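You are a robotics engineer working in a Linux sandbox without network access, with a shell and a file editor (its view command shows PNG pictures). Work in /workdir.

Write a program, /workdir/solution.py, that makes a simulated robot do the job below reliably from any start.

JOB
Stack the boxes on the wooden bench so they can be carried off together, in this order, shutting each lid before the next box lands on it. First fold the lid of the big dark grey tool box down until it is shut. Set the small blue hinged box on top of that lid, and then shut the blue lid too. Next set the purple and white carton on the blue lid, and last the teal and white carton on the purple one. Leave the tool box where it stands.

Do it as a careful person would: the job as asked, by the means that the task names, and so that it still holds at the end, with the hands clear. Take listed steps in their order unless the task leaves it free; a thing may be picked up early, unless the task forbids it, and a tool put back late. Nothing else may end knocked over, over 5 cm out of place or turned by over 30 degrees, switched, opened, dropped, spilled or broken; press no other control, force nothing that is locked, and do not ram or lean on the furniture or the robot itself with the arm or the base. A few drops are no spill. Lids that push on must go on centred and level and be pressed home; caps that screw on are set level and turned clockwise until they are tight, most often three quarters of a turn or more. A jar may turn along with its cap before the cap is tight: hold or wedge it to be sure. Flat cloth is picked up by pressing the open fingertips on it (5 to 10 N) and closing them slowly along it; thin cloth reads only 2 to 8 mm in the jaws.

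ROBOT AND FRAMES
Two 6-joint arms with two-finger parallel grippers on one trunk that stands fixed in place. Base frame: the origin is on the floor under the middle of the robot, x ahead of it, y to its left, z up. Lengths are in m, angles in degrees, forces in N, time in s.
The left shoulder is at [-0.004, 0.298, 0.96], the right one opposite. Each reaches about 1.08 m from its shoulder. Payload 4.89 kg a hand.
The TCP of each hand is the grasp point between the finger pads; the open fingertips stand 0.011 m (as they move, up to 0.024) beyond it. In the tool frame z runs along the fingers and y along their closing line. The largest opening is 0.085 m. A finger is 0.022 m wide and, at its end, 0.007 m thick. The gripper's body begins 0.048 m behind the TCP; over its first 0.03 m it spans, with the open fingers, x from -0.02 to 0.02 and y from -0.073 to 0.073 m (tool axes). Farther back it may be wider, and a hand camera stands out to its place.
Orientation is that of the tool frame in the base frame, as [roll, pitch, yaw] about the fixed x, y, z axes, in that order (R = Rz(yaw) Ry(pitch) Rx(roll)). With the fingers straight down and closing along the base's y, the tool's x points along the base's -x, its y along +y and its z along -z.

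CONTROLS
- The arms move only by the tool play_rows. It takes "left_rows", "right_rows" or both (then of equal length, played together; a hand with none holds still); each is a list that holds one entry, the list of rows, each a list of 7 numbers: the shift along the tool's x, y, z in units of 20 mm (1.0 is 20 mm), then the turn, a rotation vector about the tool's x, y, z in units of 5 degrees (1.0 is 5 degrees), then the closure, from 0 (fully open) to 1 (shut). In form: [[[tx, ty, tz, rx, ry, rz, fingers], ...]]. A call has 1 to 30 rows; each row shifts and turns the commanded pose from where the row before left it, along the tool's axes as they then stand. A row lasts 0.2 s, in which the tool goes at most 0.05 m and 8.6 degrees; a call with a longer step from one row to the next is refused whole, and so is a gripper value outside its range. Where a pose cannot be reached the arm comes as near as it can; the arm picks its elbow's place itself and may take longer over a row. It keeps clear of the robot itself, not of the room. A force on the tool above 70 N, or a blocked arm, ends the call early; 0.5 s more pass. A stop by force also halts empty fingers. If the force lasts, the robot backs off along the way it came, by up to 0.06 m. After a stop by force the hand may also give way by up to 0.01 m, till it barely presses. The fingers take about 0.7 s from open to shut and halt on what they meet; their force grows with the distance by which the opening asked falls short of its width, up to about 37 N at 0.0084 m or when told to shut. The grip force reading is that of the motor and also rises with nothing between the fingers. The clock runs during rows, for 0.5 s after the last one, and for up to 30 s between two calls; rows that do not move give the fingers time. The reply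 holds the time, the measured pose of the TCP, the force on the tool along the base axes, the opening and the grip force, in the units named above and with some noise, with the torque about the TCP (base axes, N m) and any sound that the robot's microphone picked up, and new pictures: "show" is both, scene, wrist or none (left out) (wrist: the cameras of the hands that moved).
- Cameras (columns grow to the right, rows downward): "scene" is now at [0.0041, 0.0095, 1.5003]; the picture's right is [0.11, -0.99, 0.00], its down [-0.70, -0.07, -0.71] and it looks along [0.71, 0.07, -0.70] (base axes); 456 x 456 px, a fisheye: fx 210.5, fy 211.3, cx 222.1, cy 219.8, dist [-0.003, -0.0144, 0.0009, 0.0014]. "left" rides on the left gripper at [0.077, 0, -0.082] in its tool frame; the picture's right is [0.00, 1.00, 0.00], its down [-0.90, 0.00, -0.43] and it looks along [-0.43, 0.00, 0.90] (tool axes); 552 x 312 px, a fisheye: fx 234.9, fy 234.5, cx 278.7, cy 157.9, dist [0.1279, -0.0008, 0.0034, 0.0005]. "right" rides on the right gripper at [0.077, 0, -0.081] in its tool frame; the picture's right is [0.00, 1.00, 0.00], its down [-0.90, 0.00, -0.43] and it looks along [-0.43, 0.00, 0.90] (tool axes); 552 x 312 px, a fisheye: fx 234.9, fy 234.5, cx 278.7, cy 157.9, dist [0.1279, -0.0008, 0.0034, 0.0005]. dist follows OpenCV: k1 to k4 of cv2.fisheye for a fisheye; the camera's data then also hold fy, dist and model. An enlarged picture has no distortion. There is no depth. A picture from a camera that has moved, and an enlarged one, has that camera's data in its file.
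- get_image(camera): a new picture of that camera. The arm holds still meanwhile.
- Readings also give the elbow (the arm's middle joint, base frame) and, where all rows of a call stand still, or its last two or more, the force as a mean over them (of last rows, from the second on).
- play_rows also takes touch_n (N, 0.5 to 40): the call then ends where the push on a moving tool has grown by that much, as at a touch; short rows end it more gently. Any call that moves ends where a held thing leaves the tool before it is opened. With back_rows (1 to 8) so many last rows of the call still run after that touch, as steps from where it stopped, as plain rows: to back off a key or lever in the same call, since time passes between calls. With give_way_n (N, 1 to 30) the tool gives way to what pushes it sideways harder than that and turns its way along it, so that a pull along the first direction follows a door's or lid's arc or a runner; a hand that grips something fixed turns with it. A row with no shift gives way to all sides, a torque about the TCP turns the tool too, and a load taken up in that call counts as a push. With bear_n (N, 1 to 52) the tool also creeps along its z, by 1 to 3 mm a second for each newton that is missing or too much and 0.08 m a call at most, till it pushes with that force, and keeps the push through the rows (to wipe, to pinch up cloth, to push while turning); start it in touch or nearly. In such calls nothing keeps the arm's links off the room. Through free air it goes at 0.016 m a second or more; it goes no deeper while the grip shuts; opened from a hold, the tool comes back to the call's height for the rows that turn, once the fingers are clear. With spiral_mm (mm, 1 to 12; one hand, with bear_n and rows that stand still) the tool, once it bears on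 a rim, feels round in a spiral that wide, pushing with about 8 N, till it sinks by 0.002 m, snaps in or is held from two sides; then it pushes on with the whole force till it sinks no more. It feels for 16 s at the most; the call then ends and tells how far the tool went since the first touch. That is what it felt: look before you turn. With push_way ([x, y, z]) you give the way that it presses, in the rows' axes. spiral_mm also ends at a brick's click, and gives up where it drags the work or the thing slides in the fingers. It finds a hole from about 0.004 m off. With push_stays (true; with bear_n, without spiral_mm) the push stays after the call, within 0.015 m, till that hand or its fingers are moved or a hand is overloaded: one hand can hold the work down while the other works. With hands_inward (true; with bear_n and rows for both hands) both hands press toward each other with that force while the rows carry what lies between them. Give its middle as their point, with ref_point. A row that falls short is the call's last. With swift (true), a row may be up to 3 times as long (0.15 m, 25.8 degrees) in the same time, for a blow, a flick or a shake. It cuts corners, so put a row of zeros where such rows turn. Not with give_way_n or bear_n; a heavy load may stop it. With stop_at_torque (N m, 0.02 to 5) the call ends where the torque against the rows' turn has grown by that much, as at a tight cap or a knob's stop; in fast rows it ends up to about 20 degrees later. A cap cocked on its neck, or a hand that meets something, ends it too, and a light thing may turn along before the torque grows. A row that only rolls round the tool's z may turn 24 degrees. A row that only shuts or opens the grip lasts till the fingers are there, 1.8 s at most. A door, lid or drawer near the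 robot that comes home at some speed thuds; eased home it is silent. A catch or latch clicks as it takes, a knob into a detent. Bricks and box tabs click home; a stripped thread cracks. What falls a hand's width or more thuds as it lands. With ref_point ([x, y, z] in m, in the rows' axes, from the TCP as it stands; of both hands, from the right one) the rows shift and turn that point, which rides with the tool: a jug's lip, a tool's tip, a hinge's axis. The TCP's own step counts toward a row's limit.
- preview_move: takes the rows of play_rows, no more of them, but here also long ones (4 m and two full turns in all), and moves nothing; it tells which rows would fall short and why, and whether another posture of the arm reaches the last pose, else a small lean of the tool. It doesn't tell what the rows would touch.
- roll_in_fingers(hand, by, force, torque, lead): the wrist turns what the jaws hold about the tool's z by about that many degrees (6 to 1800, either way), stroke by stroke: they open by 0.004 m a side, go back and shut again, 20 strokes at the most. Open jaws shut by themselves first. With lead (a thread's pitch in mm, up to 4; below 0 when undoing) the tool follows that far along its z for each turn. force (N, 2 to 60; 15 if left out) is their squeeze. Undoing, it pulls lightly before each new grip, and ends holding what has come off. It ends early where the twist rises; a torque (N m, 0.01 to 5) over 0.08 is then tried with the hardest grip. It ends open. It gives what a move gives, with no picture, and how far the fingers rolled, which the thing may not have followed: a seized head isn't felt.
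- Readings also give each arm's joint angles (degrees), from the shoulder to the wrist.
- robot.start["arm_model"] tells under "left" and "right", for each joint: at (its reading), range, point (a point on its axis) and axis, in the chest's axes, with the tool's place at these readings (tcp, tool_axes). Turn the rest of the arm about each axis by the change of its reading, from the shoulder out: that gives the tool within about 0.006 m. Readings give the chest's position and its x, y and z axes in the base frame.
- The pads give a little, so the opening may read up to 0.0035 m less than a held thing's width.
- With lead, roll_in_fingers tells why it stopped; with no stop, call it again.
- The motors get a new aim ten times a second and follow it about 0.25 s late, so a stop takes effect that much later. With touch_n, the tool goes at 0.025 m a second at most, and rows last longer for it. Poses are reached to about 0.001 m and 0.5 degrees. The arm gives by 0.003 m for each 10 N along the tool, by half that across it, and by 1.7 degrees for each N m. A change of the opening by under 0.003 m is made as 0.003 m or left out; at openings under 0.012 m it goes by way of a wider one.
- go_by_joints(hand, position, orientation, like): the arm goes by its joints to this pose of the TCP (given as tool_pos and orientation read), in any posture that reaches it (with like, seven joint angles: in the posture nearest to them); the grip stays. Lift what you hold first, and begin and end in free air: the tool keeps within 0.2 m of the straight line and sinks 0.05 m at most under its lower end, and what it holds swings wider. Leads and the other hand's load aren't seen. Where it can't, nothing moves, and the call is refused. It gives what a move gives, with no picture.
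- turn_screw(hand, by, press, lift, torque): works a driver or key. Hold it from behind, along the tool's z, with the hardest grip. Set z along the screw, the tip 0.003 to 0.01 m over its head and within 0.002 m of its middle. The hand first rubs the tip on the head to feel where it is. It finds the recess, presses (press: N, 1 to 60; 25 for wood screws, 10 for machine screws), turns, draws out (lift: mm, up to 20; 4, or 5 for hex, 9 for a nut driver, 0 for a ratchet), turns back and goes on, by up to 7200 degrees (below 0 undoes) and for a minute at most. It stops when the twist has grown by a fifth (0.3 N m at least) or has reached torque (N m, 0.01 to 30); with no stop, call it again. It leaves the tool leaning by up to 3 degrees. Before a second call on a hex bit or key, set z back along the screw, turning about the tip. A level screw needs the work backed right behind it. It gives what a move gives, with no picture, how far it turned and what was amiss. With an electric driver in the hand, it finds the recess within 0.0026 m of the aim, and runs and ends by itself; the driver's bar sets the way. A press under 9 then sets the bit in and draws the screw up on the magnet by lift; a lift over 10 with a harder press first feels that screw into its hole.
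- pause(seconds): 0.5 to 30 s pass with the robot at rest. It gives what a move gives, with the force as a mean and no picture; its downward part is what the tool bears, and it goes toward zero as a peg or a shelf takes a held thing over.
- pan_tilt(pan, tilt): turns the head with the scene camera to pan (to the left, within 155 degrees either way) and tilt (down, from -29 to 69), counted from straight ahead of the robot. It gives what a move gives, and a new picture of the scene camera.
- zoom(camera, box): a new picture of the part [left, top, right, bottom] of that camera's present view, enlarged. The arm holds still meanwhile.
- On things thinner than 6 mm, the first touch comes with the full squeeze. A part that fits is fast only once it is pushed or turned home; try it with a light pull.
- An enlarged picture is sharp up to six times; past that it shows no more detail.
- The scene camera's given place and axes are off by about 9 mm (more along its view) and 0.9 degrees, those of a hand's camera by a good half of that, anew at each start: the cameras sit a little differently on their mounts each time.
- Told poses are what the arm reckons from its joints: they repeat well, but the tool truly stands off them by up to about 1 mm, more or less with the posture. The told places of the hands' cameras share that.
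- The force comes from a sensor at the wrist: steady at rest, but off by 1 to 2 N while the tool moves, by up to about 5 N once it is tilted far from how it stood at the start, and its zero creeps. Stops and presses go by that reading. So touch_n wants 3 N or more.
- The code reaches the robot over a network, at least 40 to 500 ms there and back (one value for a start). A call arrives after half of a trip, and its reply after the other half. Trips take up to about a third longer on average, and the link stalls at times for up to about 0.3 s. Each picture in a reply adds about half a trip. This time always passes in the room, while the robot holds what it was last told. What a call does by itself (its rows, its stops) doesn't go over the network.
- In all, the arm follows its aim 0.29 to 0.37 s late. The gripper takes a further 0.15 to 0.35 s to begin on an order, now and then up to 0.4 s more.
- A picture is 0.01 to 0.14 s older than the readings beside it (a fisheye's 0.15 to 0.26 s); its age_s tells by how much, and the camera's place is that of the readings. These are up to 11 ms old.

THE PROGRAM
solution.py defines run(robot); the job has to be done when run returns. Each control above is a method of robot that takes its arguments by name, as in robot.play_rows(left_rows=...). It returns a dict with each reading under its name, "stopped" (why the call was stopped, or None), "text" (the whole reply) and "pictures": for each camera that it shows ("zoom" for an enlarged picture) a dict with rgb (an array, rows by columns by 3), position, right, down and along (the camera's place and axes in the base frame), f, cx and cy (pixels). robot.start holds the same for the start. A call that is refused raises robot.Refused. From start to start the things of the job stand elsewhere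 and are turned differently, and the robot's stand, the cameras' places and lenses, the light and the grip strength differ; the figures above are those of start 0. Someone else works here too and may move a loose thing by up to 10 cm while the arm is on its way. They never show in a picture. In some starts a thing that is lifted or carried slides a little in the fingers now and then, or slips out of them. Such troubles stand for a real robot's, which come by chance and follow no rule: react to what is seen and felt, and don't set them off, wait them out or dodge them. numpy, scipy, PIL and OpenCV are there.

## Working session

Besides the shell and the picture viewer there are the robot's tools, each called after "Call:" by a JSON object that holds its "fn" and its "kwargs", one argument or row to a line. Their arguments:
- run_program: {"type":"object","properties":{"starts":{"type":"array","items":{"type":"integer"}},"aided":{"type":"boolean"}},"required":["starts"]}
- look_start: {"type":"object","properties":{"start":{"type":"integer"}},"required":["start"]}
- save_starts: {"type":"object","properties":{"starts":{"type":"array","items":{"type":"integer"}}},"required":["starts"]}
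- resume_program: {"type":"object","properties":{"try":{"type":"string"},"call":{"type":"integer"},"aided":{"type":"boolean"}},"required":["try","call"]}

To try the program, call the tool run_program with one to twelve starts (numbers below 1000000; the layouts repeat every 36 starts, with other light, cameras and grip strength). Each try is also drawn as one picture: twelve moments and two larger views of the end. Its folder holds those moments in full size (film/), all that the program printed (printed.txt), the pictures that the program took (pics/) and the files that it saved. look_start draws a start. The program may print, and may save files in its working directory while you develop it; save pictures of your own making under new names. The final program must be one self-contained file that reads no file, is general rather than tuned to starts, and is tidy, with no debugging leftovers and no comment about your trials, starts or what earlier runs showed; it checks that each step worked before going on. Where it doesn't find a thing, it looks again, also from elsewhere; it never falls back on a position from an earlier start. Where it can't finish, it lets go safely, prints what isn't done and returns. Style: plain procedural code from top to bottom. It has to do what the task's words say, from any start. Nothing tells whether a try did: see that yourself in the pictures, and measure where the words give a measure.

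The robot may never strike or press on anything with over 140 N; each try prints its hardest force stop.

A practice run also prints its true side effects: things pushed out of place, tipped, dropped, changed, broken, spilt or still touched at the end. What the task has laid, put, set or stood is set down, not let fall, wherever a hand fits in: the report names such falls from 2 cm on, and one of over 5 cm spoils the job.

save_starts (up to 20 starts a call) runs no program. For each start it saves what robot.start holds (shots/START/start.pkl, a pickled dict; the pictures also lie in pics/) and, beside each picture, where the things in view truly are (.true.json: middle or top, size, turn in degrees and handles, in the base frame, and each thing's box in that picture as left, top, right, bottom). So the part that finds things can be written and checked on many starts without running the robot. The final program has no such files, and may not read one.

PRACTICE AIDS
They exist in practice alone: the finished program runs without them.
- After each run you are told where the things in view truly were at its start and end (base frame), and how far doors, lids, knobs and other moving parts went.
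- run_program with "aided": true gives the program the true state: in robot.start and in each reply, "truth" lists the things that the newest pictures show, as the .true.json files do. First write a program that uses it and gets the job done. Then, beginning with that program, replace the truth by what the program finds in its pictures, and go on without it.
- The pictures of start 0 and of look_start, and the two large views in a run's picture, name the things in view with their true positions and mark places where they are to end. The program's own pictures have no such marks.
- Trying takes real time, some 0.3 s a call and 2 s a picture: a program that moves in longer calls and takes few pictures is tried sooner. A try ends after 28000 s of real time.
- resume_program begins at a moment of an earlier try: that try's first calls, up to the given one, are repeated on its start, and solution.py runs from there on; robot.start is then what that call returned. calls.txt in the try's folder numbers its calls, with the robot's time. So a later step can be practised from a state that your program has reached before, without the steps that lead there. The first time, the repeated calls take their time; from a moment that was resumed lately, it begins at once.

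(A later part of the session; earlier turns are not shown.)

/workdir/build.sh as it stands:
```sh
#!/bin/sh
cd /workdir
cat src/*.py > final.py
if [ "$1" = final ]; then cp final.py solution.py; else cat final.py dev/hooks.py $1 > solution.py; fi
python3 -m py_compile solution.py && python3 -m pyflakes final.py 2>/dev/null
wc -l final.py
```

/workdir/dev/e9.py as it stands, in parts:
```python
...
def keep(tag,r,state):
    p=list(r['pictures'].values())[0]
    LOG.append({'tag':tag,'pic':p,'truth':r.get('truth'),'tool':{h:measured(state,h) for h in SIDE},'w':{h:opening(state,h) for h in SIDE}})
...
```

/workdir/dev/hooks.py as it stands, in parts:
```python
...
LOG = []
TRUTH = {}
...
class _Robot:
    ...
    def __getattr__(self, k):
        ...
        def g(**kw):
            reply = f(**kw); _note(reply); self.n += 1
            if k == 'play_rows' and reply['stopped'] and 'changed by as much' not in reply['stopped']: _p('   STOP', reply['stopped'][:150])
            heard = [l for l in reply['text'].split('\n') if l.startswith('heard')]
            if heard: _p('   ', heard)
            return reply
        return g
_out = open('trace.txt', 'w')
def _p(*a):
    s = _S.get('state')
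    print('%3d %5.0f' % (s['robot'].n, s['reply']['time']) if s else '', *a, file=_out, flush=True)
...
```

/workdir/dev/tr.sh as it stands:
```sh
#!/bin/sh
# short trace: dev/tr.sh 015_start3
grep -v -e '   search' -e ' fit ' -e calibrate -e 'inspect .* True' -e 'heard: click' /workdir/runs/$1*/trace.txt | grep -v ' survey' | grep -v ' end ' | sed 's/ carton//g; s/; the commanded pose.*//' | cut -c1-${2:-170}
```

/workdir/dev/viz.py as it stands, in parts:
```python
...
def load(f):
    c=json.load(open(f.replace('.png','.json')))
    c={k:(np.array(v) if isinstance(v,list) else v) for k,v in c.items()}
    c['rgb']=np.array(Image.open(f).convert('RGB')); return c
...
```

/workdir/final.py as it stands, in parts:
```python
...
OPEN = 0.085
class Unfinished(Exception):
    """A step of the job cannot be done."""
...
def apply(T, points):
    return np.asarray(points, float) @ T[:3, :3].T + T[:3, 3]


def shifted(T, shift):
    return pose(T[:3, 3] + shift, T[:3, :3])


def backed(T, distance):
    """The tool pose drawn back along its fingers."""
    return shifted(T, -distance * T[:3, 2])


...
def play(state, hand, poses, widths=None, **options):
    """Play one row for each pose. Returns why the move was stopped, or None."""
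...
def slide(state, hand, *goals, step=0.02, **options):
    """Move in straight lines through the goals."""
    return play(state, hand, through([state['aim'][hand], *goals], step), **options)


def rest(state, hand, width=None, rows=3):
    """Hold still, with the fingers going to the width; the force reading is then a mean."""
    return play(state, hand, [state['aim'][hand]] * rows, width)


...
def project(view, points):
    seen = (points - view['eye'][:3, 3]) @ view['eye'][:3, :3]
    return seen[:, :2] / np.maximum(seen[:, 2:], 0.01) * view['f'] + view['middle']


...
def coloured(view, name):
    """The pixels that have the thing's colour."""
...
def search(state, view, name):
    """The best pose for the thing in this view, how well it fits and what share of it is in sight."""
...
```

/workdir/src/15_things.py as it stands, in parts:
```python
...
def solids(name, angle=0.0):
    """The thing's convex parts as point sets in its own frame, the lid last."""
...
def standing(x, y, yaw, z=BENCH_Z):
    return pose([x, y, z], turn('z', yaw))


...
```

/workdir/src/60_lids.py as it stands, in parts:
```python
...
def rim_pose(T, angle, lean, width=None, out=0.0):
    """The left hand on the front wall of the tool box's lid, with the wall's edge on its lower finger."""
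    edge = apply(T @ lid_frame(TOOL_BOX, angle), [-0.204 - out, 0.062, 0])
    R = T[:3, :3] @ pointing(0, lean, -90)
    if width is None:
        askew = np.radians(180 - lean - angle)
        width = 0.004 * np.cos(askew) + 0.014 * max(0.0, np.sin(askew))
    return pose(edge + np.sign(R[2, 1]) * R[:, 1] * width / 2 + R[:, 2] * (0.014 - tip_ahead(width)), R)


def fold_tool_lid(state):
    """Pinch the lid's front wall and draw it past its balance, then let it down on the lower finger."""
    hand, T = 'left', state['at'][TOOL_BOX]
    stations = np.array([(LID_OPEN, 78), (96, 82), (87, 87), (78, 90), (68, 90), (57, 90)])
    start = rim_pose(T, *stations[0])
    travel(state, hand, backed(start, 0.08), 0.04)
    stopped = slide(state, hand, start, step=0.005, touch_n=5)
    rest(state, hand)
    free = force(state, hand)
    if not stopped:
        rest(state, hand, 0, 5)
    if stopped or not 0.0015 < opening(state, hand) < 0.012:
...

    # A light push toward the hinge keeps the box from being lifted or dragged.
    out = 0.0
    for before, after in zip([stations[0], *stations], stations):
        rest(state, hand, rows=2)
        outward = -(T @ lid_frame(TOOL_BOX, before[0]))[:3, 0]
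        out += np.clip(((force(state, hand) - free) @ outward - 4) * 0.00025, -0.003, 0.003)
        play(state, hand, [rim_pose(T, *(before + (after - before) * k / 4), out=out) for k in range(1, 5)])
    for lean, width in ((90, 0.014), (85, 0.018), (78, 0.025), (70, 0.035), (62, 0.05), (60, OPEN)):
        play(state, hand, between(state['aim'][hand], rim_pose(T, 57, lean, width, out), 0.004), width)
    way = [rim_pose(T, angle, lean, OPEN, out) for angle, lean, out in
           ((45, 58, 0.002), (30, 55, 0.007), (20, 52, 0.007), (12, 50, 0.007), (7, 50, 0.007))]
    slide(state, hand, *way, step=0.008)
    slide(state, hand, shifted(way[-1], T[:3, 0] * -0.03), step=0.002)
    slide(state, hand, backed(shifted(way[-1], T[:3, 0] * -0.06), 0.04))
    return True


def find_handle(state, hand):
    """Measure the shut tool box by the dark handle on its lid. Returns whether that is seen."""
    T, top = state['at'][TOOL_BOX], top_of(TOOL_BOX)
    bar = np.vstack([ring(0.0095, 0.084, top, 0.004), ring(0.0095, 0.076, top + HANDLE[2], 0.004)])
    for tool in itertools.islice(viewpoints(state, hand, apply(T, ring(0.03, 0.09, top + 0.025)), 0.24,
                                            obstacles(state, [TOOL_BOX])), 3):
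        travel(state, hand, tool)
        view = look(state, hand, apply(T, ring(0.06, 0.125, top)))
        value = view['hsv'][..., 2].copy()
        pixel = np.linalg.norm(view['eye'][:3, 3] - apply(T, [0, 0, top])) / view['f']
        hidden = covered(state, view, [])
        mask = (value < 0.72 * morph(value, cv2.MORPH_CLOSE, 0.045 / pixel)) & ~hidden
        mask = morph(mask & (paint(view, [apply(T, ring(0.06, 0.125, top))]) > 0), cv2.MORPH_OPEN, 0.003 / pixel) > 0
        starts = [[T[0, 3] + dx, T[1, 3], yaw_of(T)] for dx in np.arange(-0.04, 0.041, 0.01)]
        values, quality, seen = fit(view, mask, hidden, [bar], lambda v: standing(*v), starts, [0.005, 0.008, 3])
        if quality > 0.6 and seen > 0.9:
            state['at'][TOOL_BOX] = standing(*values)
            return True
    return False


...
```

```bash
cd /workdir; python3 - <<'E'
p='dev/hooks.py'; s=open(p).read()
s=s.replace("""            if heard: _p('   ', heard)
""","""            if heard: _p('   ', heard)
            if k == 'play_rows' and WATCH & {f.name for f in traceback.extract_stack()}:
                h = 'left' if 'left_rows' in kw else 'right'
                tr = lambda n: TRUTH.get(n, {})
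                _p('   w', len(kw[h + '_rows'][0]), 'tcp', reply[h + '_tool_pos'], 'F', reply[h + '_ft_force'], 'T', reply[h + '_ft_torque'], 'w', reply[h + '_grip_width'], 'box', tr('tool box').get('centre'), tr('tool box').get('yaw'), 'lid', tr('second tool box lid').get('now'), *(['blue', tr('lunch box').get('centre'), tr('lunch box').get('yaw'), tr('lunch box').get('tilt'), tr('lunch box lid').get('now')] if h == 'right' else []))
""").replace("_S = {}\n","_S = {}\nWATCH = {'fold_tool_lid', 'press_lid', 'fold_blue_lid'}\n")
open(p,'w').write(s)
E
sed -i "s/-e '   search'/-e '   search' -e '   w '/" dev/tr.sh
cat > dev/x_lid.py <<'E'

def stack(state, name):
    raise Unfinished('stop')
E
./build.sh dev/x_lid.py
```

```text
1184 final.py
```

Call:
{"fn": "run_program", "kwargs": {
  "starts": [0],
  "aided": true
}}

```text
start 0: the program ran to its end; ended at 113 s after 51 calls; force stops 0; side effects: none; picture: runs/016_start0/film.png
truly, at the start (base frame, m): second tool box lid middle [0.99, 0.1, 1.117], turned to 105.0 degrees (shut 0.0, open 105.0); lunch box middle [0.695, -0.445, 0.921], turned 81.0 degrees; lunch box lid middle [0.584, -0.428, 1.01], turned to 105.0 degrees (shut 0.0, open 105.0); staple carton middle [0.975, 0.422, 0.922], turned 49.0 degrees; anchor carton middle [0.713, 0.374, 0.922], turned 113.0 degrees
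truly, at the end (base frame, m): second tool box lid middle [0.811, 0.1, 1.067], turned to -0.0 degrees (shut 0.0, open 105.0); lunch box middle [0.695, -0.445, 0.921], turned 81.0 degrees; lunch box lid middle [0.584, -0.428, 1.01], turned to 105.0 degrees (shut 0.0, open 105.0); staple carton middle [0.975, 0.422, 0.922], turned 49.0 degrees; anchor carton middle [0.713, 0.374, 0.922], turned 113.0 degrees; tool box middle [0.813, 0.1, 0.962], turned -90.0 degrees
truly, parts that move: second tool box lid turns from 0 (shut) to 105 (open) degrees: 105 at the start, -0 to 105 on the way, -0 at the end; lunch box lid turns from 0 (shut) to 105 (open) degrees: 105 at the start, 105 to 105 on the way, 105 at the end; key blank drawer slides from 0 (shut) to 160 (open) mm: -0 at the start, -0 to -0 on the way, -0 at the end; cord cleat drawer slides from 0 (shut) to 160 (open) mm: 0 at the start, 0 to 0 on the way, 0 at the end; mending plate drawer slides from 0 (shut) to 160 (open) mm: -0 at the start, -0 to -0 on the way, -0 at the end; stair button drawer slides from 0 (shut) to 160 (open) mm: 0 at the start, 0 to 0 on the way, 0 at the end; hinge pin drawer slides from 0 (shut) to 160 (open) mm: 0 at the start, 0 to 0 on the way, 0 at the end
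Not done: stop
```

```bash
cd /workdir; grep '   w \|search tool' runs/016_start0/trace.txt | cut -c1-170
```

```text
 12    21    search tool box (0.799 0.112 0.900 1) q 0.86 s 1.00 0.0s
 12    21    search tool box (0.801 0.104 0.900 4) q 0.88 s 0.50 0.0s
 15    30    search tool box (0.821 0.097 0.900 -0) err 5.7 -3.0 0.5 yaw -0.5 tilt 0/0 q 0.87 s 1.00 0.1s
 16    30    w 18 tcp [0.8913, 0.1585, 1.242] F [-0.2, 1.2, 0.6] T [0.14, 0.0, -0.17] w 0.041 box [0.815, 0.1, 0.961] -90.0 lid 105.0
 17    35    w 16 tcp [0.9702, 0.158, 1.2255] F [-0.3, 0.9, 0.5] T [0.11, -0.02, -0.15] w 0.041 box [0.815, 0.1, 0.961] -90.0 lid 105.0
 18    40    w 3 tcp [0.9701, 0.1579, 1.2255] F [0.1, 1.0, 0.8] T [0.12, 0.04, -0.15] w 0.041 box [0.815, 0.1, 0.961] -90.0 lid 105.0
 19    41    w 5 tcp [0.9697, 0.1577, 1.226] F [-0.2, 1.2, 3.6] T [0.08, 0.59, -0.16] w 0.0062 box [0.815, 0.1, 0.962] -90.0 lid 104.9
 20    44    w 2 tcp [0.9697, 0.1577, 1.2261] F [0.1, 0.9, 3.7] T [0.09, 0.61, -0.09] w 0.0062 box [0.815, 0.1, 0.962] -90.0 lid 104.9
 21    45    w 4 tcp [0.9697, 0.1577, 1.2261] F [-0.7, 1.1, 4.0] T [0.08, 0.65, -0.15] w 0.0062 box [0.815, 0.1, 0.962] -90.0 lid 104.9
 22    47    w 2 tcp [0.9696, 0.1577, 1.2261] F [-0.7, 1.3, 3.9] T [0.09, 0.64, -0.16] w 0.0062 box [0.815, 0.1, 0.962] -90.0 lid 104.8
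 23    48    w 4 tcp [0.9374, 0.1579, 1.2324] F [-0.9, 2.1, 5.6] T [0.11, 0.49, -0.16] w 0.0047 box [0.815, 0.1, 0.962] -90.0 lid 95.9
 24    50    w 2 tcp [0.9374, 0.1579, 1.2324] F [-1.1, 1.9, 5.6] T [0.1, 0.51, -0.13] w 0.0047 box [0.815, 0.1, 0.962] -90.0 lid 95.8
 25    52    w 4 tcp [0.9056, 0.1579, 1.2334] F [0.6, -0.1, 7.3] T [0.17, -0.01, -0.07] w 0.0039 box [0.815, 0.1, 0.962] -90.0 lid 87.1
 26    54    w 2 tcp [0.9055, 0.1579, 1.2334] F [0.6, 0.3, 7.1] T [0.17, 0.0, -0.15] w 0.0039 box [0.815, 0.1, 0.962] -90.0 lid 87.1
 27    55    w 4 tcp [0.8749, 0.1579, 1.2299] F [3.1, -0.4, 5.8] T [0.17, -0.73, -0.46] w 0.0047 box [0.815, 0.1, 0.962] -90.0 lid 78.5
 28    57    w 2 tcp [0.8748, 0.1579, 1.2299] F [2.8, -0.2, 6.4] T [0.15, -0.68, -0.47] w 0.0047 box [0.815, 0.1, 0.962] -90.0 lid 78.5
 29    58    w 4 tcp [0.8399, 0.1579, 1.2214] F [1.9, -0.8, 6.3] T [0.14, -0.79, -0.06] w 0.0074 box [0.815, 0.1, 0.962] -90.0 lid 68.8
 30    60    w 2 tcp [0.8399, 0.1579, 1.2214] F [1.2, -0.5, 6.1] T [0.24, -0.8, -0.33] w 0.0074 box [0.815, 0.1, 0.962] -90.0 lid 68.8
 31    61    w 4 tcp [0.8038, 0.1579, 1.2054] F [-1.3, 0.3, 9.5] T [0.29, -0.79, -0.47] w 0.0109 box [0.815, 0.1, 0.962] -90.0 lid 58.1
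 32    63    w 1 tcp [0.8045, 0.1585, 1.2045] F [-2.7, -0.6, 4.2] T [0.2, 0.02, -0.16] w 0.0148 box [0.815, 0.1, 0.962] -90.0 lid 57.5
 33    65    w 1 tcp [0.8052, 0.1595, 1.2055] F [-1.8, 1.6, 0.7] T [0.11, -0.06, -0.23] w 0.0179 box [0.815, 0.1, 0.962] -90.0 lid 56.0
 34    67    w 2 tcp [0.81, 0.1593, 1.2079] F [2.2, 1.2, 0.0] T [0.06, -0.2, -0.15] w 0.0261 box [0.815, 0.1, 0.962] -90.0 lid 55.7
 35    68    w 2 tcp [0.8135, 0.159, 1.2149] F [0.4, 0.4, -2.3] T [0.09, -0.12, -0.06] w 0.0359 box [0.812, 0.1, 0.962] -90.0 lid 57.2
 36    70    w 3 tcp [0.8215, 0.1589, 1.2209] F [-0.2, 0.4, -1.8] T [0.07, -0.14, -0.08] w 0.0499 box [0.812, 0.1, 0.962] -90.0 lid 57.8
 37    72    w 6 tcp [0.8398, 0.1591, 1.2307] F [-0.7, 0.1, -0.5] T [0.07, -0.11, -0.04] w 0.085 box [0.812, 0.1, 0.962] -89.0 lid 57.9
 38    74    w 25 tcp [0.7471, 0.1597, 1.0801] F [-1.7, 0.5, -2.1] T [0.04, -0.06, -0.04] w 0.085 box [0.813, 0.1, 0.962] -90.0 lid 8.2
 39    80    w 15 tcp [0.7181, 0.1597, 1.0805] F [0.2, 0.5, 0.5] T [0.03, 0.02, -0.07] w 0.0846 box [0.813, 0.1, 0.962] -90.0 lid 2.2
 40    84    w 4 tcp [0.6578, 0.1612, 1.1054] F [0.0, 0.5, -0.2] T [0.06, -0.08, -0.07] w 0.0846 box [0.813, 0.1, 0.962] -90.0 lid 2.2
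 44    90    w 23 tcp [0.7402, 0.1268, 1.1336] F [0.4, -0.3, -0.1] T [0.05, 0.08, -0.03] w 0.0 box [0.813, 0.1, 0.962] -90.0 lid 2.2
 45    96    w 17 tcp [0.7402, 0.1267, 1.1097] F [0.2, 0.6, -0.1] T [-0.09, 0.07, -0.02] w 0.0 box [0.813, 0.1, 0.962] -90.0 lid -0.0
 46   100    w 1 tcp [0.7395, 0.1277, 1.1179] F [0.2, 0.2, -0.1] T [-0.05, 0.05, -0.03] w 0.0 box [0.813, 0.1, 0.962] -90.0 lid -0.0
 47   101    w 12 tcp [0.7391, 0.128, 1.1041] F [-0.7, -0.3, 0.6] T [0.04, -0.01, 0.0] w 0.0 box [0.813, 0.1, 0.962] -90.0 lid -0.0
 48   104    w 2 tcp [0.7399, 0.1269, 1.1338] F [0.4, 0.5, -0.4] T [-0.08, 0.08, -0.03] w 0.0 box [0.813, 0.1, 0.962] -90.0 lid -0.0
```

Call:
{"fn": "run_program", "kwargs": {
  "starts": [0,3,36,39,72],
  "aided": true
}}

```text
start 0: the program ran to its end; ended at 114 s after 51 calls; force stops 0; side effects: none; picture: runs/017_start0/film.png
truly, at the start (base frame, m): second tool box lid middle [0.99, 0.1, 1.117], turned to 105.0 degrees (shut 0.0, open 105.0); lunch box middle [0.695, -0.445, 0.921], turned 81.0 degrees; lunch box lid middle [0.584, -0.428, 1.01], turned to 105.0 degrees (shut 0.0, open 105.0); staple carton middle [0.975, 0.422, 0.922], turned 49.0 degrees; anchor carton middle [0.713, 0.374, 0.922], turned 113.0 degrees
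truly, at the end (base frame, m): second tool box lid middle [0.807, 0.101, 1.067], turned to -0.0 degrees (shut 0.0, open 105.0); lunch box middle [0.695, -0.445, 0.921], turned 81.0 degrees; lunch box lid middle [0.584, -0.428, 1.01], turned to 105.0 degrees (shut 0.0, open 105.0); staple carton middle [0.975, 0.422, 0.922], turned 49.0 degrees; anchor carton middle [0.713, 0.374, 0.922], turned 113.0 degrees; tool box middle [0.808, 0.101, 0.962], turned -89.0 degrees
truly, parts that move: second tool box lid turns from 0 (shut) to 105 (open) degrees: 105 at the start, -0 to 105 on the way, -0 at the end; lunch box lid turns from 0 (shut) to 105 (open) degrees: 105 at the start, 105 to 105 on the way, 105 at the end; key blank drawer slides from 0 (shut) to 160 (open) mm: -0 at the start, -0 to -0 on the way, -0 at the end; cord cleat drawer slides from 0 (shut) to 160 (open) mm: 0 at the start, 0 to 0 on the way, 0 at the end; mending plate drawer slides from 0 (shut) to 160 (open) mm: -0 at the start, -0 to -0 on the way, -0 at the end; stair button drawer slides from 0 (shut) to 160 (open) mm: 0 at the start, 0 to 0 on the way, 0 at the end; hinge pin drawer slides from 0 (shut) to 160 (open) mm: 0 at the start, 0 to 0 on the way, 0 at the end
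Not done: stop

start 3: the program ran to its end; ended at 119 s after 53 calls; force stops 0; side effects: none; picture: runs/017_start3/film.png
truly, at the start (base frame, m): second tool box lid middle [0.945, -0.028, 1.117], turned to 105.0 degrees (shut 0.0, open 105.0); lunch box middle [0.778, -0.592, 0.921], turned 29.0 degrees; lunch box lid middle [0.724, -0.494, 1.01], turned to 105.0 degrees (shut 0.0, open 105.0); staple carton middle [0.66, 0.469, 0.922], turned -128.0 degrees; anchor carton middle [0.698, 0.236, 0.922], turned 14.0 degrees
truly, at the end (base frame, m): second tool box lid middle [0.767, -0.026, 1.067], turned to -0.0 degrees (shut 0.0, open 105.0); lunch box middle [0.778, -0.592, 0.921], turned 29.0 degrees; lunch box lid middle [0.724, -0.494, 1.01], turned to 105.0 degrees (shut 0.0, open 105.0); staple carton middle [0.66, 0.469, 0.922], turned -128.0 degrees; anchor carton middle [0.698, 0.236, 0.922], turned 14.0 degrees; tool box middle [0.768, -0.026, 0.962], turned -90.0 degrees
truly, parts that move: second tool box lid turns from 0 (shut) to 105 (open) degrees: 105 at the start, -0 to 105 on the way, -0 at the end; lunch box lid turns from 0 (shut) to 105 (open) degrees: 105 at the start, 105 to 105 on the way, 105 at the end; key blank drawer slides from 0 (shut) to 160 (open) mm: -0 at the start, -0 to -0 on the way, -0 at the end; cord cleat drawer slides from 0 (shut) to 160 (open) mm: 0 at the start, 0 to 0 on the way, 0 at the end; mending plate drawer slides from 0 (shut) to 160 (open) mm: -0 at the start, -0 to -0 on the way, -0 at the end
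Not done: stop

start 36: the program ran to its end; ended at 104 s after 56 calls; force stops 0; side effects: none; picture: runs/017_start36/film.png
truly, at the start (base frame, m): second tool box lid middle [0.99, 0.1, 1.117], turned to 105.0 degrees (shut 0.0, open 105.0); lunch box middle [0.695, -0.445, 0.921], turned 81.0 degrees; lunch box lid middle [0.584, -0.428, 1.01], turned to 105.0 degrees (shut 0.0, open 105.0); staple carton middle [0.975, 0.422, 0.922], turned 49.0 degrees; anchor carton middle [0.713, 0.374, 0.922], turned 113.0 degrees
truly, at the end (base frame, m): second tool box lid middle [0.814, 0.1, 1.067], turned to -0.0 degrees (shut 0.0, open 105.0); lunch box middle [0.695, -0.445, 0.921], turned 81.0 degrees; lunch box lid middle [0.584, -0.428, 1.01], turned to 105.0 degrees (shut 0.0, open 105.0); staple carton middle [0.975, 0.422, 0.922], turned 49.0 degrees; anchor carton middle [0.713, 0.374, 0.922], turned 113.0 degrees; tool box middle [0.815, 0.1, 0.962], turned -90.0 degrees
truly, parts that move: second tool box lid turns from 0 (shut) to 105 (open) degrees: 105 at the start, -0 to 105 on the way, -0 at the end; lunch box lid turns from 0 (shut) to 105 (open) degrees: 105 at the start, 105 to 105 on the way, 105 at the end; key blank drawer slides from 0 (shut) to 160 (open) mm: -0 at the start, -0 to -0 on the way, -0 at the end; cord cleat drawer slides from 0 (shut) to 160 (open) mm: 0 at the start, 0 to 0 on the way, 0 at the end; mending plate drawer slides from 0 (shut) to 160 (open) mm: -0 at the start, -0 to -0 on the way, -0 at the end; stair button drawer slides from 0 (shut) to 160 (open) mm: 0 at the start, 0 to 0 on the way, 0 at the end; hinge pin drawer slides from 0 (shut) to 160 (open) mm: 0 at the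 start, 0 to 0 on the way, 0 at the end
Not done: stop

start 39: the program ran to its end; ended at 99 s after 53 calls; force stops 0; side effects: none; picture: runs/017_start39/film.png
truly, at the start (base frame, m): second tool box lid middle [0.945, -0.028, 1.117], turned to 105.0 degrees (shut 0.0, open 105.0); lunch box middle [0.778, -0.592, 0.921], turned 29.0 degrees; lunch box lid middle [0.724, -0.494, 1.01], turned to 105.0 degrees (shut 0.0, open 105.0); staple carton middle [0.66, 0.469, 0.922], turned -128.0 degrees; anchor carton middle [0.698, 0.236, 0.922], turned 14.0 degrees
truly, at the end (base frame, m): second tool box lid middle [0.726, -0.022, 1.067], turned to -0.0 degrees (shut 0.0, open 105.0); lunch box middle [0.778, -0.592, 0.921], turned 29.0 degrees; lunch box lid middle [0.724, -0.494, 1.01], turned to 105.0 degrees (shut 0.0, open 105.0); staple carton middle [0.66, 0.469, 0.922], turned -128.0 degrees; anchor carton middle [0.698, 0.236, 0.922], turned 14.0 degrees; tool box middle [0.727, -0.022, 0.962], turned -87.0 degrees
truly, parts that move: second tool box lid turns from 0 (shut) to 105 (open) degrees: 105 at the start, -0 to 105 on the way, -0 at the end; lunch box lid turns from 0 (shut) to 105 (open) degrees: 105 at the start, 105 to 105 on the way, 105 at the end; key blank drawer slides from 0 (shut) to 160 (open) mm: -0 at the start, -0 to -0 on the way, -0 at the end; cord cleat drawer slides from 0 (shut) to 160 (open) mm: 0 at the start, 0 to 0 on the way, 0 at the end; mending plate drawer slides from 0 (shut) to 160 (open) mm: -0 at the start, -0 to -0 on the way, -0 at the end
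Not done: stop

start 72: the program ran to its end; ended at 112 s after 51 calls; force stops 0; side effects: none; picture: runs/017_start72/film.png
truly, at the start (base frame, m): second tool box lid middle [0.99, 0.1, 1.117], turned to 105.0 degrees (shut 0.0, open 105.0); lunch box middle [0.695, -0.445, 0.921], turned 81.0 degrees; lunch box lid middle [0.584, -0.428, 1.01], turned to 105.0 degrees (shut 0.0, open 105.0); staple carton middle [0.975, 0.422, 0.922], turned 49.0 degrees; anchor carton middle [0.713, 0.374, 0.922], turned 113.0 degrees
truly, at the end (base frame, m): second tool box lid middle [0.808, 0.1, 1.067], turned to -0.0 degrees (shut 0.0, open 105.0); lunch box middle [0.695, -0.445, 0.921], turned 81.0 degrees; lunch box lid middle [0.584, -0.428, 1.01], turned to 105.0 degrees (shut 0.0, open 105.0); staple carton middle [0.975, 0.422, 0.922], turned 49.0 degrees; anchor carton middle [0.713, 0.374, 0.922], turned 113.0 degrees; tool box middle [0.809, 0.1, 0.962], turned -89.0 degrees
truly, parts that move: second tool box lid turns from 0 (shut) to 105 (open) degrees: 105 at the start, -0 to 105 on the way, -0 at the end; lunch box lid turns from 0 (shut) to 105 (open) degrees: 105 at the start, 105 to 105 on the way, 105 at the end; key blank drawer slides from 0 (shut) to 160 (open) mm: 0 at the start, 0 to 0 on the way, 0 at the end; cord cleat drawer slides from 0 (shut) to 160 (open) mm: 0 at the start, 0 to 0 on the way, 0 at the end; mending plate drawer slides from 0 (shut) to 160 (open) mm: -0 at the start, -0 to -0 on the way, -0 at the end; closet rod socket drawer slides from 0 (shut) to 160 (open) mm: -0 at the start, -0 to -0 on the way, -0 at the end; stair button drawer slides from 0 (shut) to 160 (open) mm: 0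 at the start, 0 to 0 on the way, 0 at the end
Not done: stop
```

```bash
cd /workdir; for d in runs/017*; do echo $d; grep 'search tool.*err' $d/trace.txt | cut -c1-100; grep '   w ' $d/trace.txt | sed -n '4p;14,25p' | sed 's/tcp .*F/F/; s/T \[[^]]*\]//' | awk '{printf "%s F%s%s%s x%s %s lid %s | ", $1,$6,$7,$8,$12,$15,$17}'; echo; done
```

```text
runs/017_start0
 15    30    search tool box (0.820 0.097 0.900 -1) err 5.4 -3.1 0.5 yaw -0.6 tilt 0/0 q 0.88 s 1.00
19 F[-0.4,1.0,3.6] x[0.815, -90.0 lid 104.9 | 29 F[2.2,-0.2,5.9] x[0.815, -90.0 lid 68.7 | 30 F[1.3,-0.9,6.0] x[0.815, -90.0 lid 68.7 | 31 F[-1.0,-2.3,9.3] x[0.815, -90.0 lid 58.1 | 32 F[-2.8,-0.4,4.5] x[0.815, -90.0 lid 57.6 | 33 F[-1.8,1.1,1.5] x[0.815, -90.0 lid 57.4 | 34 F[0.1,1.8,-1.9] x[0.81, -89.0 lid 54.7 | 35 F[-0.1,1.1,-2.0] x[0.808, -89.0 lid 58.0 | 36 F[0.9,0.7,-1.9] x[0.807, -89.0 lid 58.6 | 37 F[-0.4,0.2,-0.9] x[0.807, -89.0 lid 58.8 | 38 F[-3.4,0.8,-1.7] x[0.808, -89.0 lid 9.4 | 39 F[0.5,0.1,0.1] x[0.808, -89.0 lid 2.2 | 40 F[0.2,0.7,-0.3] x[0.808, -89.0 lid 2.2 | 
runs/017_start3
 15    31    search tool box (0.774 -0.030 0.900 -1) err 3.8 -1.8 0.5 yaw -1.4 tilt 0/0 q 0.91 s 1.0
19 F[1.3,-0.2,2.4] x[0.77, -90.0 lid 104.9 | 29 F[4.6,-3.9,5.4] x[0.769, -90.0 lid 69.1 | 30 F[4.6,-4.1,5.9] x[0.769, -90.0 lid 69.1 | 31 F[1.4,-4.5,8.7] x[0.768, -90.0 lid 58.4 | 32 F[0.0,-0.9,2.0] x[0.768, -90.0 lid 58.0 | 33 F[0.4,0.1,0.9] x[0.768, -90.0 lid 58.0 | 34 F[2.5,0.9,-3.6] x[0.768, -90.0 lid 56.3 | 35 F[1.7,0.0,-3.0] x[0.768, -90.0 lid 56.8 | 36 F[1.4,0.2,-1.7] x[0.768, -90.0 lid 57.4 | 37 F[0.8,0.5,-2.0] x[0.768, -90.0 lid 57.5 | 38 F[-1.6,0.5,-2.1] x[0.768, -90.0 lid 7.8 | 39 F[1.2,0.3,-0.6] x[0.768, -90.0 lid 2.3 | 40 F[1.0,0.1,-0.5] x[0.768, -90.0 lid 2.3 | 
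runs/017_start36
 15    25    search tool box (0.833 0.104 0.900 -0) err 17.5 4.3 0.5 yaw -0.1 tilt 0/0 q 0.77 s 0.91
 18    30    search tool box (0.829 0.103 0.900 1) err 14.1 2.9 0.5 yaw 1.1 tilt 0/0 q 0.79 s 1.00 0
22 F[-2.2,-0.8,-1.2] x[0.815, -90.0 lid 104.8 | 32 F[3.0,2.5,7.1] x[0.815, -90.0 lid 68.7 | 33 F[2.9,2.7,6.9] x[0.815, -90.0 lid 68.7 | 34 F[-0.3,7.4,10.0] x[0.815, -90.0 lid 58.1 | 35 F[-3.3,2.3,6.7] x[0.815, -90.0 lid 57.7 | 36 F[-2.4,0.2,3.1] x[0.815, -90.0 lid 58.4 | 37 F[-0.6,-0.4,-0.3] x[0.815, -90.0 lid 57.6 | 38 F[0.7,0.0,-4.0] x[0.815, -90.0 lid 57.4 | 39 F[0.6,-0.4,-3.5] x[0.815, -90.0 lid 58.1 | 40 F[-0.2,-0.7,-1.9] x[0.815, -90.0 lid 58.1 | 41 F[-2.5,-0.1,-3.0] x[0.815, -90.0 lid 8.5 | 42 F[0.1,-0.4,-1.1] x[0.815, -90.0 lid 2.4 | 43 F[-0.1,-0.9,-1.1] x[0.815, -90.0 lid 2.4 | 
runs/017_start39
 15    26    search tool box (0.773 -0.023 0.900 -0) err 2.5 5.2 0.5 yaw -0.1 tilt 0/0 q 0.92 s 1.00
19 F[1.5,2.4,2.9] x[0.77, -90.0 lid 104.9 | 29 F[3.7,2.4,5.8] x[0.77, -90.0 lid 69.1 | 30 F[3.6,2.3,5.3] x[0.77, -90.0 lid 69.1 | 31 F[1.4,2.0,6.7] x[0.77, -90.0 lid 58.3 | 32 F[3.7,1.8,-0.3] x[0.77, -90.0 lid 54.9 | 33 F[4.9,2.4,0.0] x[0.763, -89.0 lid 56.1 | 34 F[4.5,3.1,2.8] x[0.751, -88.0 lid 58.4 | 35 F[5.3,1.6,3.4] x[0.747, -88.0 lid 60.8 | 36 F[3.2,1.6,-5.3] x[0.747, -88.0 lid 59.6 | 37 F[3.6,2.7,-5.4] x[0.746, -88.0 lid 60.3 | 38 F[-3.4,3.0,3.5] x[0.749, -89.0 lid 11.7 | 39 F[1.2,2.0,-2.3] x[0.727, -87.0 lid 10.2 | 40 F[1.2,2.2,0.0] x[0.727, -87.0 lid 2.4 | 
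runs/017_start72
 15    29    search tool box (0.818 0.102 0.900 0) err 3.3 1.6 0.5 yaw 0.2 tilt 0/0 q 0.92 s 1.00 0.
19 F[3.0,-0.9,3.1] x[0.815, -90.0 lid 104.9 | 29 F[3.9,-0.5,5.9] x[0.815, -90.0 lid 68.8 | 30 F[3.8,-0.2,5.9] x[0.815, -90.0 lid 68.8 | 31 F[1.5,0.2,6.7] x[0.815, -90.0 lid 58.4 | 32 F[5.2,-0.7,0.6] x[0.815, -90.0 lid 54.4 | 33 F[5.1,-1.3,0.1] x[0.81, -89.0 lid 55.5 | 34 F[3.4,-1.0,-3.2] x[0.809, -89.0 lid 56.6 | 35 F[2.7,-1.2,-2.6] x[0.809, -89.0 lid 57.3 | 36 F[2.2,-0.8,-1.7] x[0.809, -89.0 lid 58.0 | 37 F[1.7,-0.9,-1.4] x[0.809, -89.0 lid 57.9 | 38 F[-1.1,-0.7,-2.4] x[0.809, -89.0 lid 8.4 | 39 F[2.5,-0.9,-0.6] x[0.809, -89.0 lid 2.3 | 40 F[1.8,-0.8,-0.6] x[0.809, -89.0 lid 2.3 | 
```

```bash
cd /workdir; python3 - <<'E'
p='src/60_lids.py'; s=open(p).read()
s=s.replace("""        askew = np.radians(180 - lean - angle)
        width = 0.004 * np.cos(askew) + 0.014 * max(0.0, np.sin(askew))
""","""        askew = np.radians(180 - lean - angle)
        width = 0.004 / np.cos(askew) + 0.011 * max(0.0, np.tan(askew))
""")
s=s.replace("(78, 90), (68, 90), (57, 90)])","(78, 88), (70, 85), (63, 80), (58, 73)])")
old=s[s.index("    for lean, width in ((90, 0.014)"):s.index("def find_handle")]
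new="""    play(state, hand, [state['aim'][hand]] * 10, np.linspace(0.03, OPEN, 10))
    rest(state, hand, rows=1)
    way = [rim_pose(T, angle, lean, OPEN, out) for angle, lean, out in
           ((41, 64, 0), (30, 55, 0.004), (20, 52, 0.006), (12, 50, 0.006), (6, 50, 0.006))]
    slide(state, hand, *way, step=0.008)
    slide(state, hand, backed(way[-1], 0.03), step=0.002)
    slide(state, hand, backed(shifted(way[-1], T[:3, 0] * -0.03), 0.06))
    return True


"""
s=s.replace(old,new); open(p,'w').write(s)
E
./build.sh dev/x_lid.py
cat > dev/fl.py <<'E'
import sys,glob,re
for d in sorted(glob.glob('/workdir/runs/%s*'%sys.argv[1])):
    L=open(d+'/trace.txt').read().split('\n'); print(d[14:],[l[l.index('err'):][:30] for l in L if 'search tool' in l and 'err' in l][-1:])
    out=[];F0=None
    for l in L:
        if 'fold tool' in l: break
        m=re.search(r'w (\d+) tcp .* F (\[.*?\]) T (\[.*?\]) w (\S+) box \[(\S+), (\S+), \S+ (\S+) lid (\S+)',l)
        if m:
            F=eval(m[2])
            if m[1]=='3' and F0 is None: F0=F
            if F0 and m[1] not in ('2','3'): out.append('%s:F%.0f,%.0f w%.0f x%s'%(m[8],F[0]-F0[0],F[2]-F0[2],float(m[4])*1000,m[5][2:]))
    print('  ',' '.join(out[2:]), [l[10:].strip() for l in L if 'thud' in l])
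E
```

```text
1184 final.py
```

Call:
{"fn": "run_program", "kwargs": {
  "starts": [0,36,39,72],
  "aided": true
}}

```text
start 0: the program ran to its end; ended at 110 s after 49 calls; force stops 0; side effects: none; picture: runs/018_start0/film.png
truly, at the start (base frame, m): second tool box lid middle [0.99, 0.1, 1.117], turned to 105.0 degrees (shut 0.0, open 105.0); lunch box middle [0.695, -0.445, 0.921], turned 81.0 degrees; lunch box lid middle [0.584, -0.428, 1.01], turned to 105.0 degrees (shut 0.0, open 105.0); staple carton middle [0.975, 0.422, 0.922], turned 49.0 degrees; anchor carton middle [0.713, 0.374, 0.922], turned 113.0 degrees
truly, at the end (base frame, m): second tool box lid middle [0.814, 0.1, 1.067], turned to -0.0 degrees (shut 0.0, open 105.0); lunch box middle [0.695, -0.445, 0.921], turned 81.0 degrees; lunch box lid middle [0.584, -0.428, 1.01], turned to 105.0 degrees (shut 0.0, open 105.0); staple carton middle [0.975, 0.422, 0.922], turned 49.0 degrees; anchor carton middle [0.713, 0.374, 0.922], turned 113.0 degrees; tool box middle [0.815, 0.1, 0.962], turned -90.0 degrees
truly, parts that move: second tool box lid turns from 0 (shut) to 105 (open) degrees: 105 at the start, -0 to 105 on the way, -0 at the end; lunch box lid turns from 0 (shut) to 105 (open) degrees: 105 at the start, 105 to 105 on the way, 105 at the end; key blank drawer slides from 0 (shut) to 160 (open) mm: -0 at the start, -0 to -0 on the way, -0 at the end; cord cleat drawer slides from 0 (shut) to 160 (open) mm: 0 at the start, 0 to 0 on the way, 0 at the end; mending plate drawer slides from 0 (shut) to 160 (open) mm: -0 at the start, -0 to -0 on the way, -0 at the end; stair button drawer slides from 0 (shut) to 160 (open) mm: 0 at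 the start, 0 to 0 on the way, 0 at the end; hinge pin drawer slides from 0 (shut) to 160 (open) mm: 0 at the start, 0 to 0 on the way, 0 at the end
Not done: stop

start 36: the program ran to its end; ended at 102 s after 55 calls; force stops 0; side effects: none; picture: runs/018_start36/film.png
truly, at the start (base frame, m): second tool box lid middle [0.99, 0.1, 1.117], turned to 105.0 degrees (shut 0.0, open 105.0); lunch box middle [0.695, -0.445, 0.921], turned 81.0 degrees; lunch box lid middle [0.584, -0.428, 1.01], turned to 105.0 degrees (shut 0.0, open 105.0); staple carton middle [0.975, 0.422, 0.922], turned 49.0 degrees; anchor carton middle [0.713, 0.374, 0.922], turned 113.0 degrees
truly, at the end (base frame, m): second tool box lid middle [0.814, 0.1, 1.067], turned to -0.0 degrees (shut 0.0, open 105.0); lunch box middle [0.695, -0.445, 0.921], turned 81.0 degrees; lunch box lid middle [0.584, -0.428, 1.01], turned to 105.0 degrees (shut 0.0, open 105.0); staple carton middle [0.975, 0.422, 0.922], turned 49.0 degrees; anchor carton middle [0.713, 0.374, 0.922], turned 113.0 degrees; tool box middle [0.815, 0.1, 0.962], turned -90.0 degrees
truly, parts that move: second tool box lid turns from 0 (shut) to 105 (open) degrees: 105 at the start, -0 to 105 on the way, -0 at the end; lunch box lid turns from 0 (shut) to 105 (open) degrees: 105 at the start, 105 to 105 on the way, 105 at the end; key blank drawer slides from 0 (shut) to 160 (open) mm: -0 at the start, -0 to -0 on the way, -0 at the end; cord cleat drawer slides from 0 (shut) to 160 (open) mm: 0 at the start, 0 to 0 on the way, 0 at the end; mending plate drawer slides from 0 (shut) to 160 (open) mm: -0 at the start, -0 to -0 on the way, -0 at the end; stair button drawer slides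 from 0 (shut) to 160 (open) mm: 0 at the start, 0 to 0 on the way, 0 at the end; hinge pin drawer slides from 0 (shut) to 160 (open) mm: 0 at the start, 0 to 0 on the way, 0 at the end
Not done: stop

start 39: the program ran to its end; ended at 98 s after 51 calls; force stops 0; side effects: none; picture: runs/018_start39/film.png
truly, at the start (base frame, m): second tool box lid middle [0.945, -0.028, 1.117], turned to 105.0 degrees (shut 0.0, open 105.0); lunch box middle [0.778, -0.592, 0.921], turned 29.0 degrees; lunch box lid middle [0.724, -0.494, 1.01], turned to 105.0 degrees (shut 0.0, open 105.0); staple carton middle [0.66, 0.469, 0.922], turned -128.0 degrees; anchor carton middle [0.698, 0.236, 0.922], turned 14.0 degrees
truly, at the end (base frame, m): second tool box lid middle [0.768, -0.028, 1.067], turned to -0.0 degrees (shut 0.0, open 105.0); lunch box middle [0.778, -0.592, 0.921], turned 29.0 degrees; lunch box lid middle [0.724, -0.494, 1.01], turned to 105.0 degrees (shut 0.0, open 105.0); staple carton middle [0.66, 0.469, 0.922], turned -128.0 degrees; anchor carton middle [0.698, 0.236, 0.922], turned 14.0 degrees; tool box middle [0.769, -0.028, 0.962], turned -90.0 degrees
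truly, parts that move: second tool box lid turns from 0 (shut) to 105 (open) degrees: 105 at the start, -0 to 105 on the way, -0 at the end; lunch box lid turns from 0 (shut) to 105 (open) degrees: 105 at the start, 105 to 105 on the way, 105 at the end; key blank drawer slides from 0 (shut) to 160 (open) mm: -0 at the start, -0 to -0 on the way, -0 at the end; cord cleat drawer slides from 0 (shut) to 160 (open) mm: 0 at the start, 0 to 0 on the way, 0 at the end; mending plate drawer slides from 0 (shut) to 160 (open) mm: -0 at the start, -0 to -0 on the way, -0 at the end
Not done: stop

start 72: the program ran to its end; ended at 111 s after 49 calls; force stops 0; side effects: none; picture: runs/018_start72/film.png
truly, at the start (base frame, m): second tool box lid middle [0.99, 0.1, 1.117], turned to 105.0 degrees (shut 0.0, open 105.0); lunch box middle [0.695, -0.445, 0.921], turned 81.0 degrees; lunch box lid middle [0.584, -0.428, 1.01], turned to 105.0 degrees (shut 0.0, open 105.0); staple carton middle [0.975, 0.422, 0.922], turned 49.0 degrees; anchor carton middle [0.713, 0.374, 0.922], turned 113.0 degrees
truly, at the end (base frame, m): second tool box lid middle [0.813, 0.1, 1.067], turned to -0.0 degrees (shut 0.0, open 105.0); lunch box middle [0.695, -0.445, 0.921], turned 81.0 degrees; lunch box lid middle [0.584, -0.428, 1.01], turned to 105.0 degrees (shut 0.0, open 105.0); staple carton middle [0.975, 0.422, 0.922], turned 49.0 degrees; anchor carton middle [0.713, 0.374, 0.922], turned 113.0 degrees; tool box middle [0.814, 0.1, 0.962], turned -90.0 degrees
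truly, parts that move: second tool box lid turns from 0 (shut) to 105 (open) degrees: 105 at the start, -0 to 105 on the way, -0 at the end; lunch box lid turns from 0 (shut) to 105 (open) degrees: 105 at the start, 105 to 105 on the way, 105 at the end; key blank drawer slides from 0 (shut) to 160 (open) mm: 0 at the start, 0 to 0 on the way, 0 at the end; cord cleat drawer slides from 0 (shut) to 160 (open) mm: 0 at the start, 0 to 0 on the way, 0 at the end; mending plate drawer slides from 0 (shut) to 160 (open) mm: -0 at the start, -0 to -0 on the way, -0 at the end; closet rod socket drawer slides from 0 (shut) to 160 (open) mm: -0 at the start, -0 to -0 on the way, -0 at the end; stair button drawer slides from 0 (shut) to 160 (open) mm: 0 at the start, 0 to 0 on the way, 0 at the end
Not done: stop
```

```bash
cd /workdir; python3 dev/fl.py 018
```

```text
018_start0 ['err 5.7 -1.8 0.5 yaw -0.4 tilt']
   95.8:F-1,5 w5 x815 87.1:F1,5 w4 x815 78.5:F3,5 w6 x815 70.9:F2,6 w9 x815 64.5:F1,6 w12 x815 60.4:F-0,8 w14 x815 47.3:F-0,-2 w85 x815 47.3:F-0,-2 w85 x815 6.9:F-2,-3 w85 x815 2.2:F0,-1 w85 x815 []
018_start36 ['err 14.1 2.7 0.5 yaw 1.2 tilt ']
   95.7:F0,5 w5 x815 86.9:F2,7 w4 x815 78.6:F5,7 w6 x815 70.8:F4,6 w10 x815 64.7:F2,7 w14 x815 60.8:F1,9 w17 x815 58.2:F1,-2 w30 x815 48.3:F0,-1 w85 x815 8.0:F-4,-2 w85 x815 8.2:F0,-3 w85 x815 []
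018_start39 ['err 2.9 5.2 0.5 yaw -0.1 tilt ']
   95.9:F0,4 w5 x77 87.2:F2,4 w4 x77 78.6:F4,5 w5 x77 71.0:F3,5 w8 x77 64.6:F2,5 w10 x77 60.6:F1,7 w12 x77 47.2:F1,-2 w85 x77 47.2:F1,-2 w85 x77 6.4:F-0,-3 w85 x769 2.4:F0,-0 w85 x769 []
018_start72 ['err 3.3 1.4 0.5 yaw 0.2 tilt 0']
   95.9:F0,4 w4 x815 87.1:F2,4 w4 x815 78.7:F3,5 w5 x815 71.0:F2,5 w7 x815 64.5:F1,5 w10 x815 60.4:F0,6 w12 x815 47.1:F1,-3 w85 x815 47.1:F1,-3 w85 x815 6.3:F-2,-3 w85 x814 2.3:F-0,-1 w85 x814 []
```

```bash
cd /workdir; python3 dev/lv.py 018_start36 /tmp/a.png 3 500 12 15 18; grep -v '   w' runs/018_start36/trace.txt | head -14 | cut -c1-150
```

```text
(500, 1500, 3)
  4     6 calibrate left [-2.7 -3.   1.6]
  8    14 calibrate right [ 3.6 -2.  -2.4]
 12    17    search tool box (0.878 0.121 0.900 -0) q 0.84 s 1.00 0.0s
 12    17    search tool box (0.881 0.141 0.900 -0) q 0.89 s 0.50 0.0s
 15    25    search tool box (0.830 0.107 0.900 -4) err 15.1 7.3 0.5 yaw -4.0 tilt 0/0 q 0.75 s 0.91 0.1s
 18    30    search tool box (0.829 0.103 0.900 1) err 14.1 2.7 0.5 yaw 1.2 tilt 0/0 q 0.79 s 1.00 0.1s
 18    30    search purple carton (0.977 0.423 0.900 48) err 2.2 1.1 0.5 yaw -1.1 tilt 0/0 q 0.95 s 0.65 0.1s
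 18    30    search teal carton (0.708 0.395 0.900 111) err -4.8 21.3 0.5 yaw -2.4 tilt 0/0 q 0.77 s 0.50 0.1s
 18    30 inspect left tool box True
 18    30    fit survey [-0.0029  0.0142  0.0379] q 0.86 s 1.00
 18    30    search blue box (0.699 -0.443 0.900 176) err 3.9 2.2 0.5 yaw 5.5 tilt 0/0 q 0.91 s 0.50 0.2s
 18    30    search blue box (1.192 0.676 0.900 -70) err 497.4 1120.5 0.5 yaw 119.0 tilt 0/0 q 0.11 s 1.00 0.1s
 18    30    search blue box (0.697 -0.434 0.900 168) err 2.1 10.7 0.5 yaw -2.8 tilt 0/0 q 0.83 s 1.00 0.1s
 18    30    search teal carton (0.739 0.384 0.900 115) err 26.0 9.5 0.5 yaw 2.4 tilt 0/0 q 0.85 s 1.00 0.1s
```

View /tmp/a.png

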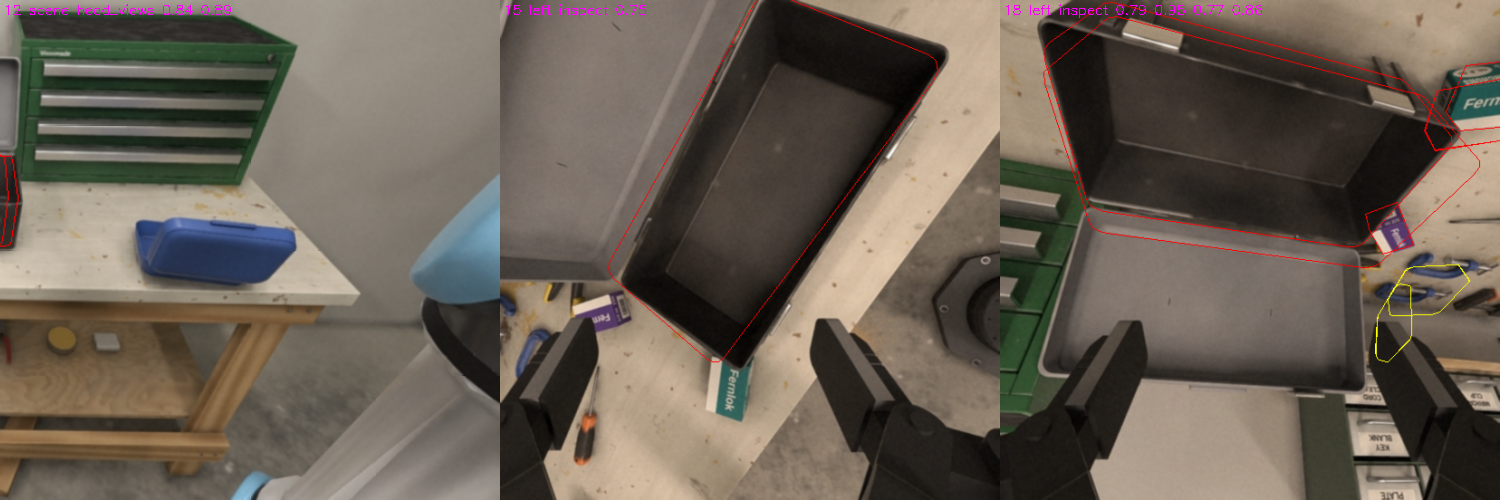

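```bash
cd /workdir; cat > dev/data.py <<'E'
import sys, pickle, glob, cv2, numpy as np
sys.path.insert(0, '/workdir')
NAME = {'purple carton': 'staple carton', 'teal carton': 'anchor carton', 'blue box': 'lunch box', 'tool box': 'tool box'}
def entries(pattern, keep=lambda e: True):
    for d in sorted(sum((glob.glob('/workdir/runs/%s*' % p) for p in pattern.split(',')), [])):
        try: LOG = pickle.load(open(d + '/log.pkl', 'rb'))
        except FileNotFoundError: continue
        for e in LOG:
            if keep(e):
                rgb = cv2.imdecode(e['jpg'], 1)
                e['view'] = dict(e['view'], rgb=rgb, hsv=cv2.cvtColor(rgb.astype(np.float32) / 255, cv2.COLOR_RGB2HSV))
                e['run'] = d[14:]
                yield e
def true(e, name):
    t = e['truth'].get(NAME[name])
    return t and np.array([*t['centre'][:2], t['foot_top_z'][0], t['yaw'] + (90 if 'box' in name else 0)])
def sheet(ims, cols, size, out='/tmp/a.png'):
    ims = [cv2.resize(i, (size, size), interpolation=cv2.INTER_AREA) for i in ims]
    while len(ims) % cols: ims.append(np.zeros_like(ims[0]))
    cv2.imwrite(out, np.vstack([np.hstack(ims[i:i + cols]) for i in range(0, len(ims), cols)])[..., ::-1])
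E
cat > /tmp/t.py <<'E'
import sys; sys.path.insert(0,'/workdir/dev')
from data import *; import final as F
ims=[]
for e in entries('015,018', lambda e: e['by']=='inspect' and e['n']<20):
    v=e['view']; m=F.coloured(v,F.TOOL_BOX); im=v['rgb'].copy(); im[m]=im[m]//2+np.array([0,100,0],np.uint8)
    t=true(e,F.TOOL_BOX); T=F.standing(t[0],t[1],t[3])
    cv2.polylines(im,[cv2.convexHull(F.project(v,F.apply(T,F.solids(F.TOOL_BOX)[0])).astype(np.int32))],True,(255,0,0),2)
    ims.append(im)
sheet(ims[:12],4,380)
E
python3 /tmp/t.py
```

```text
(no output)
```

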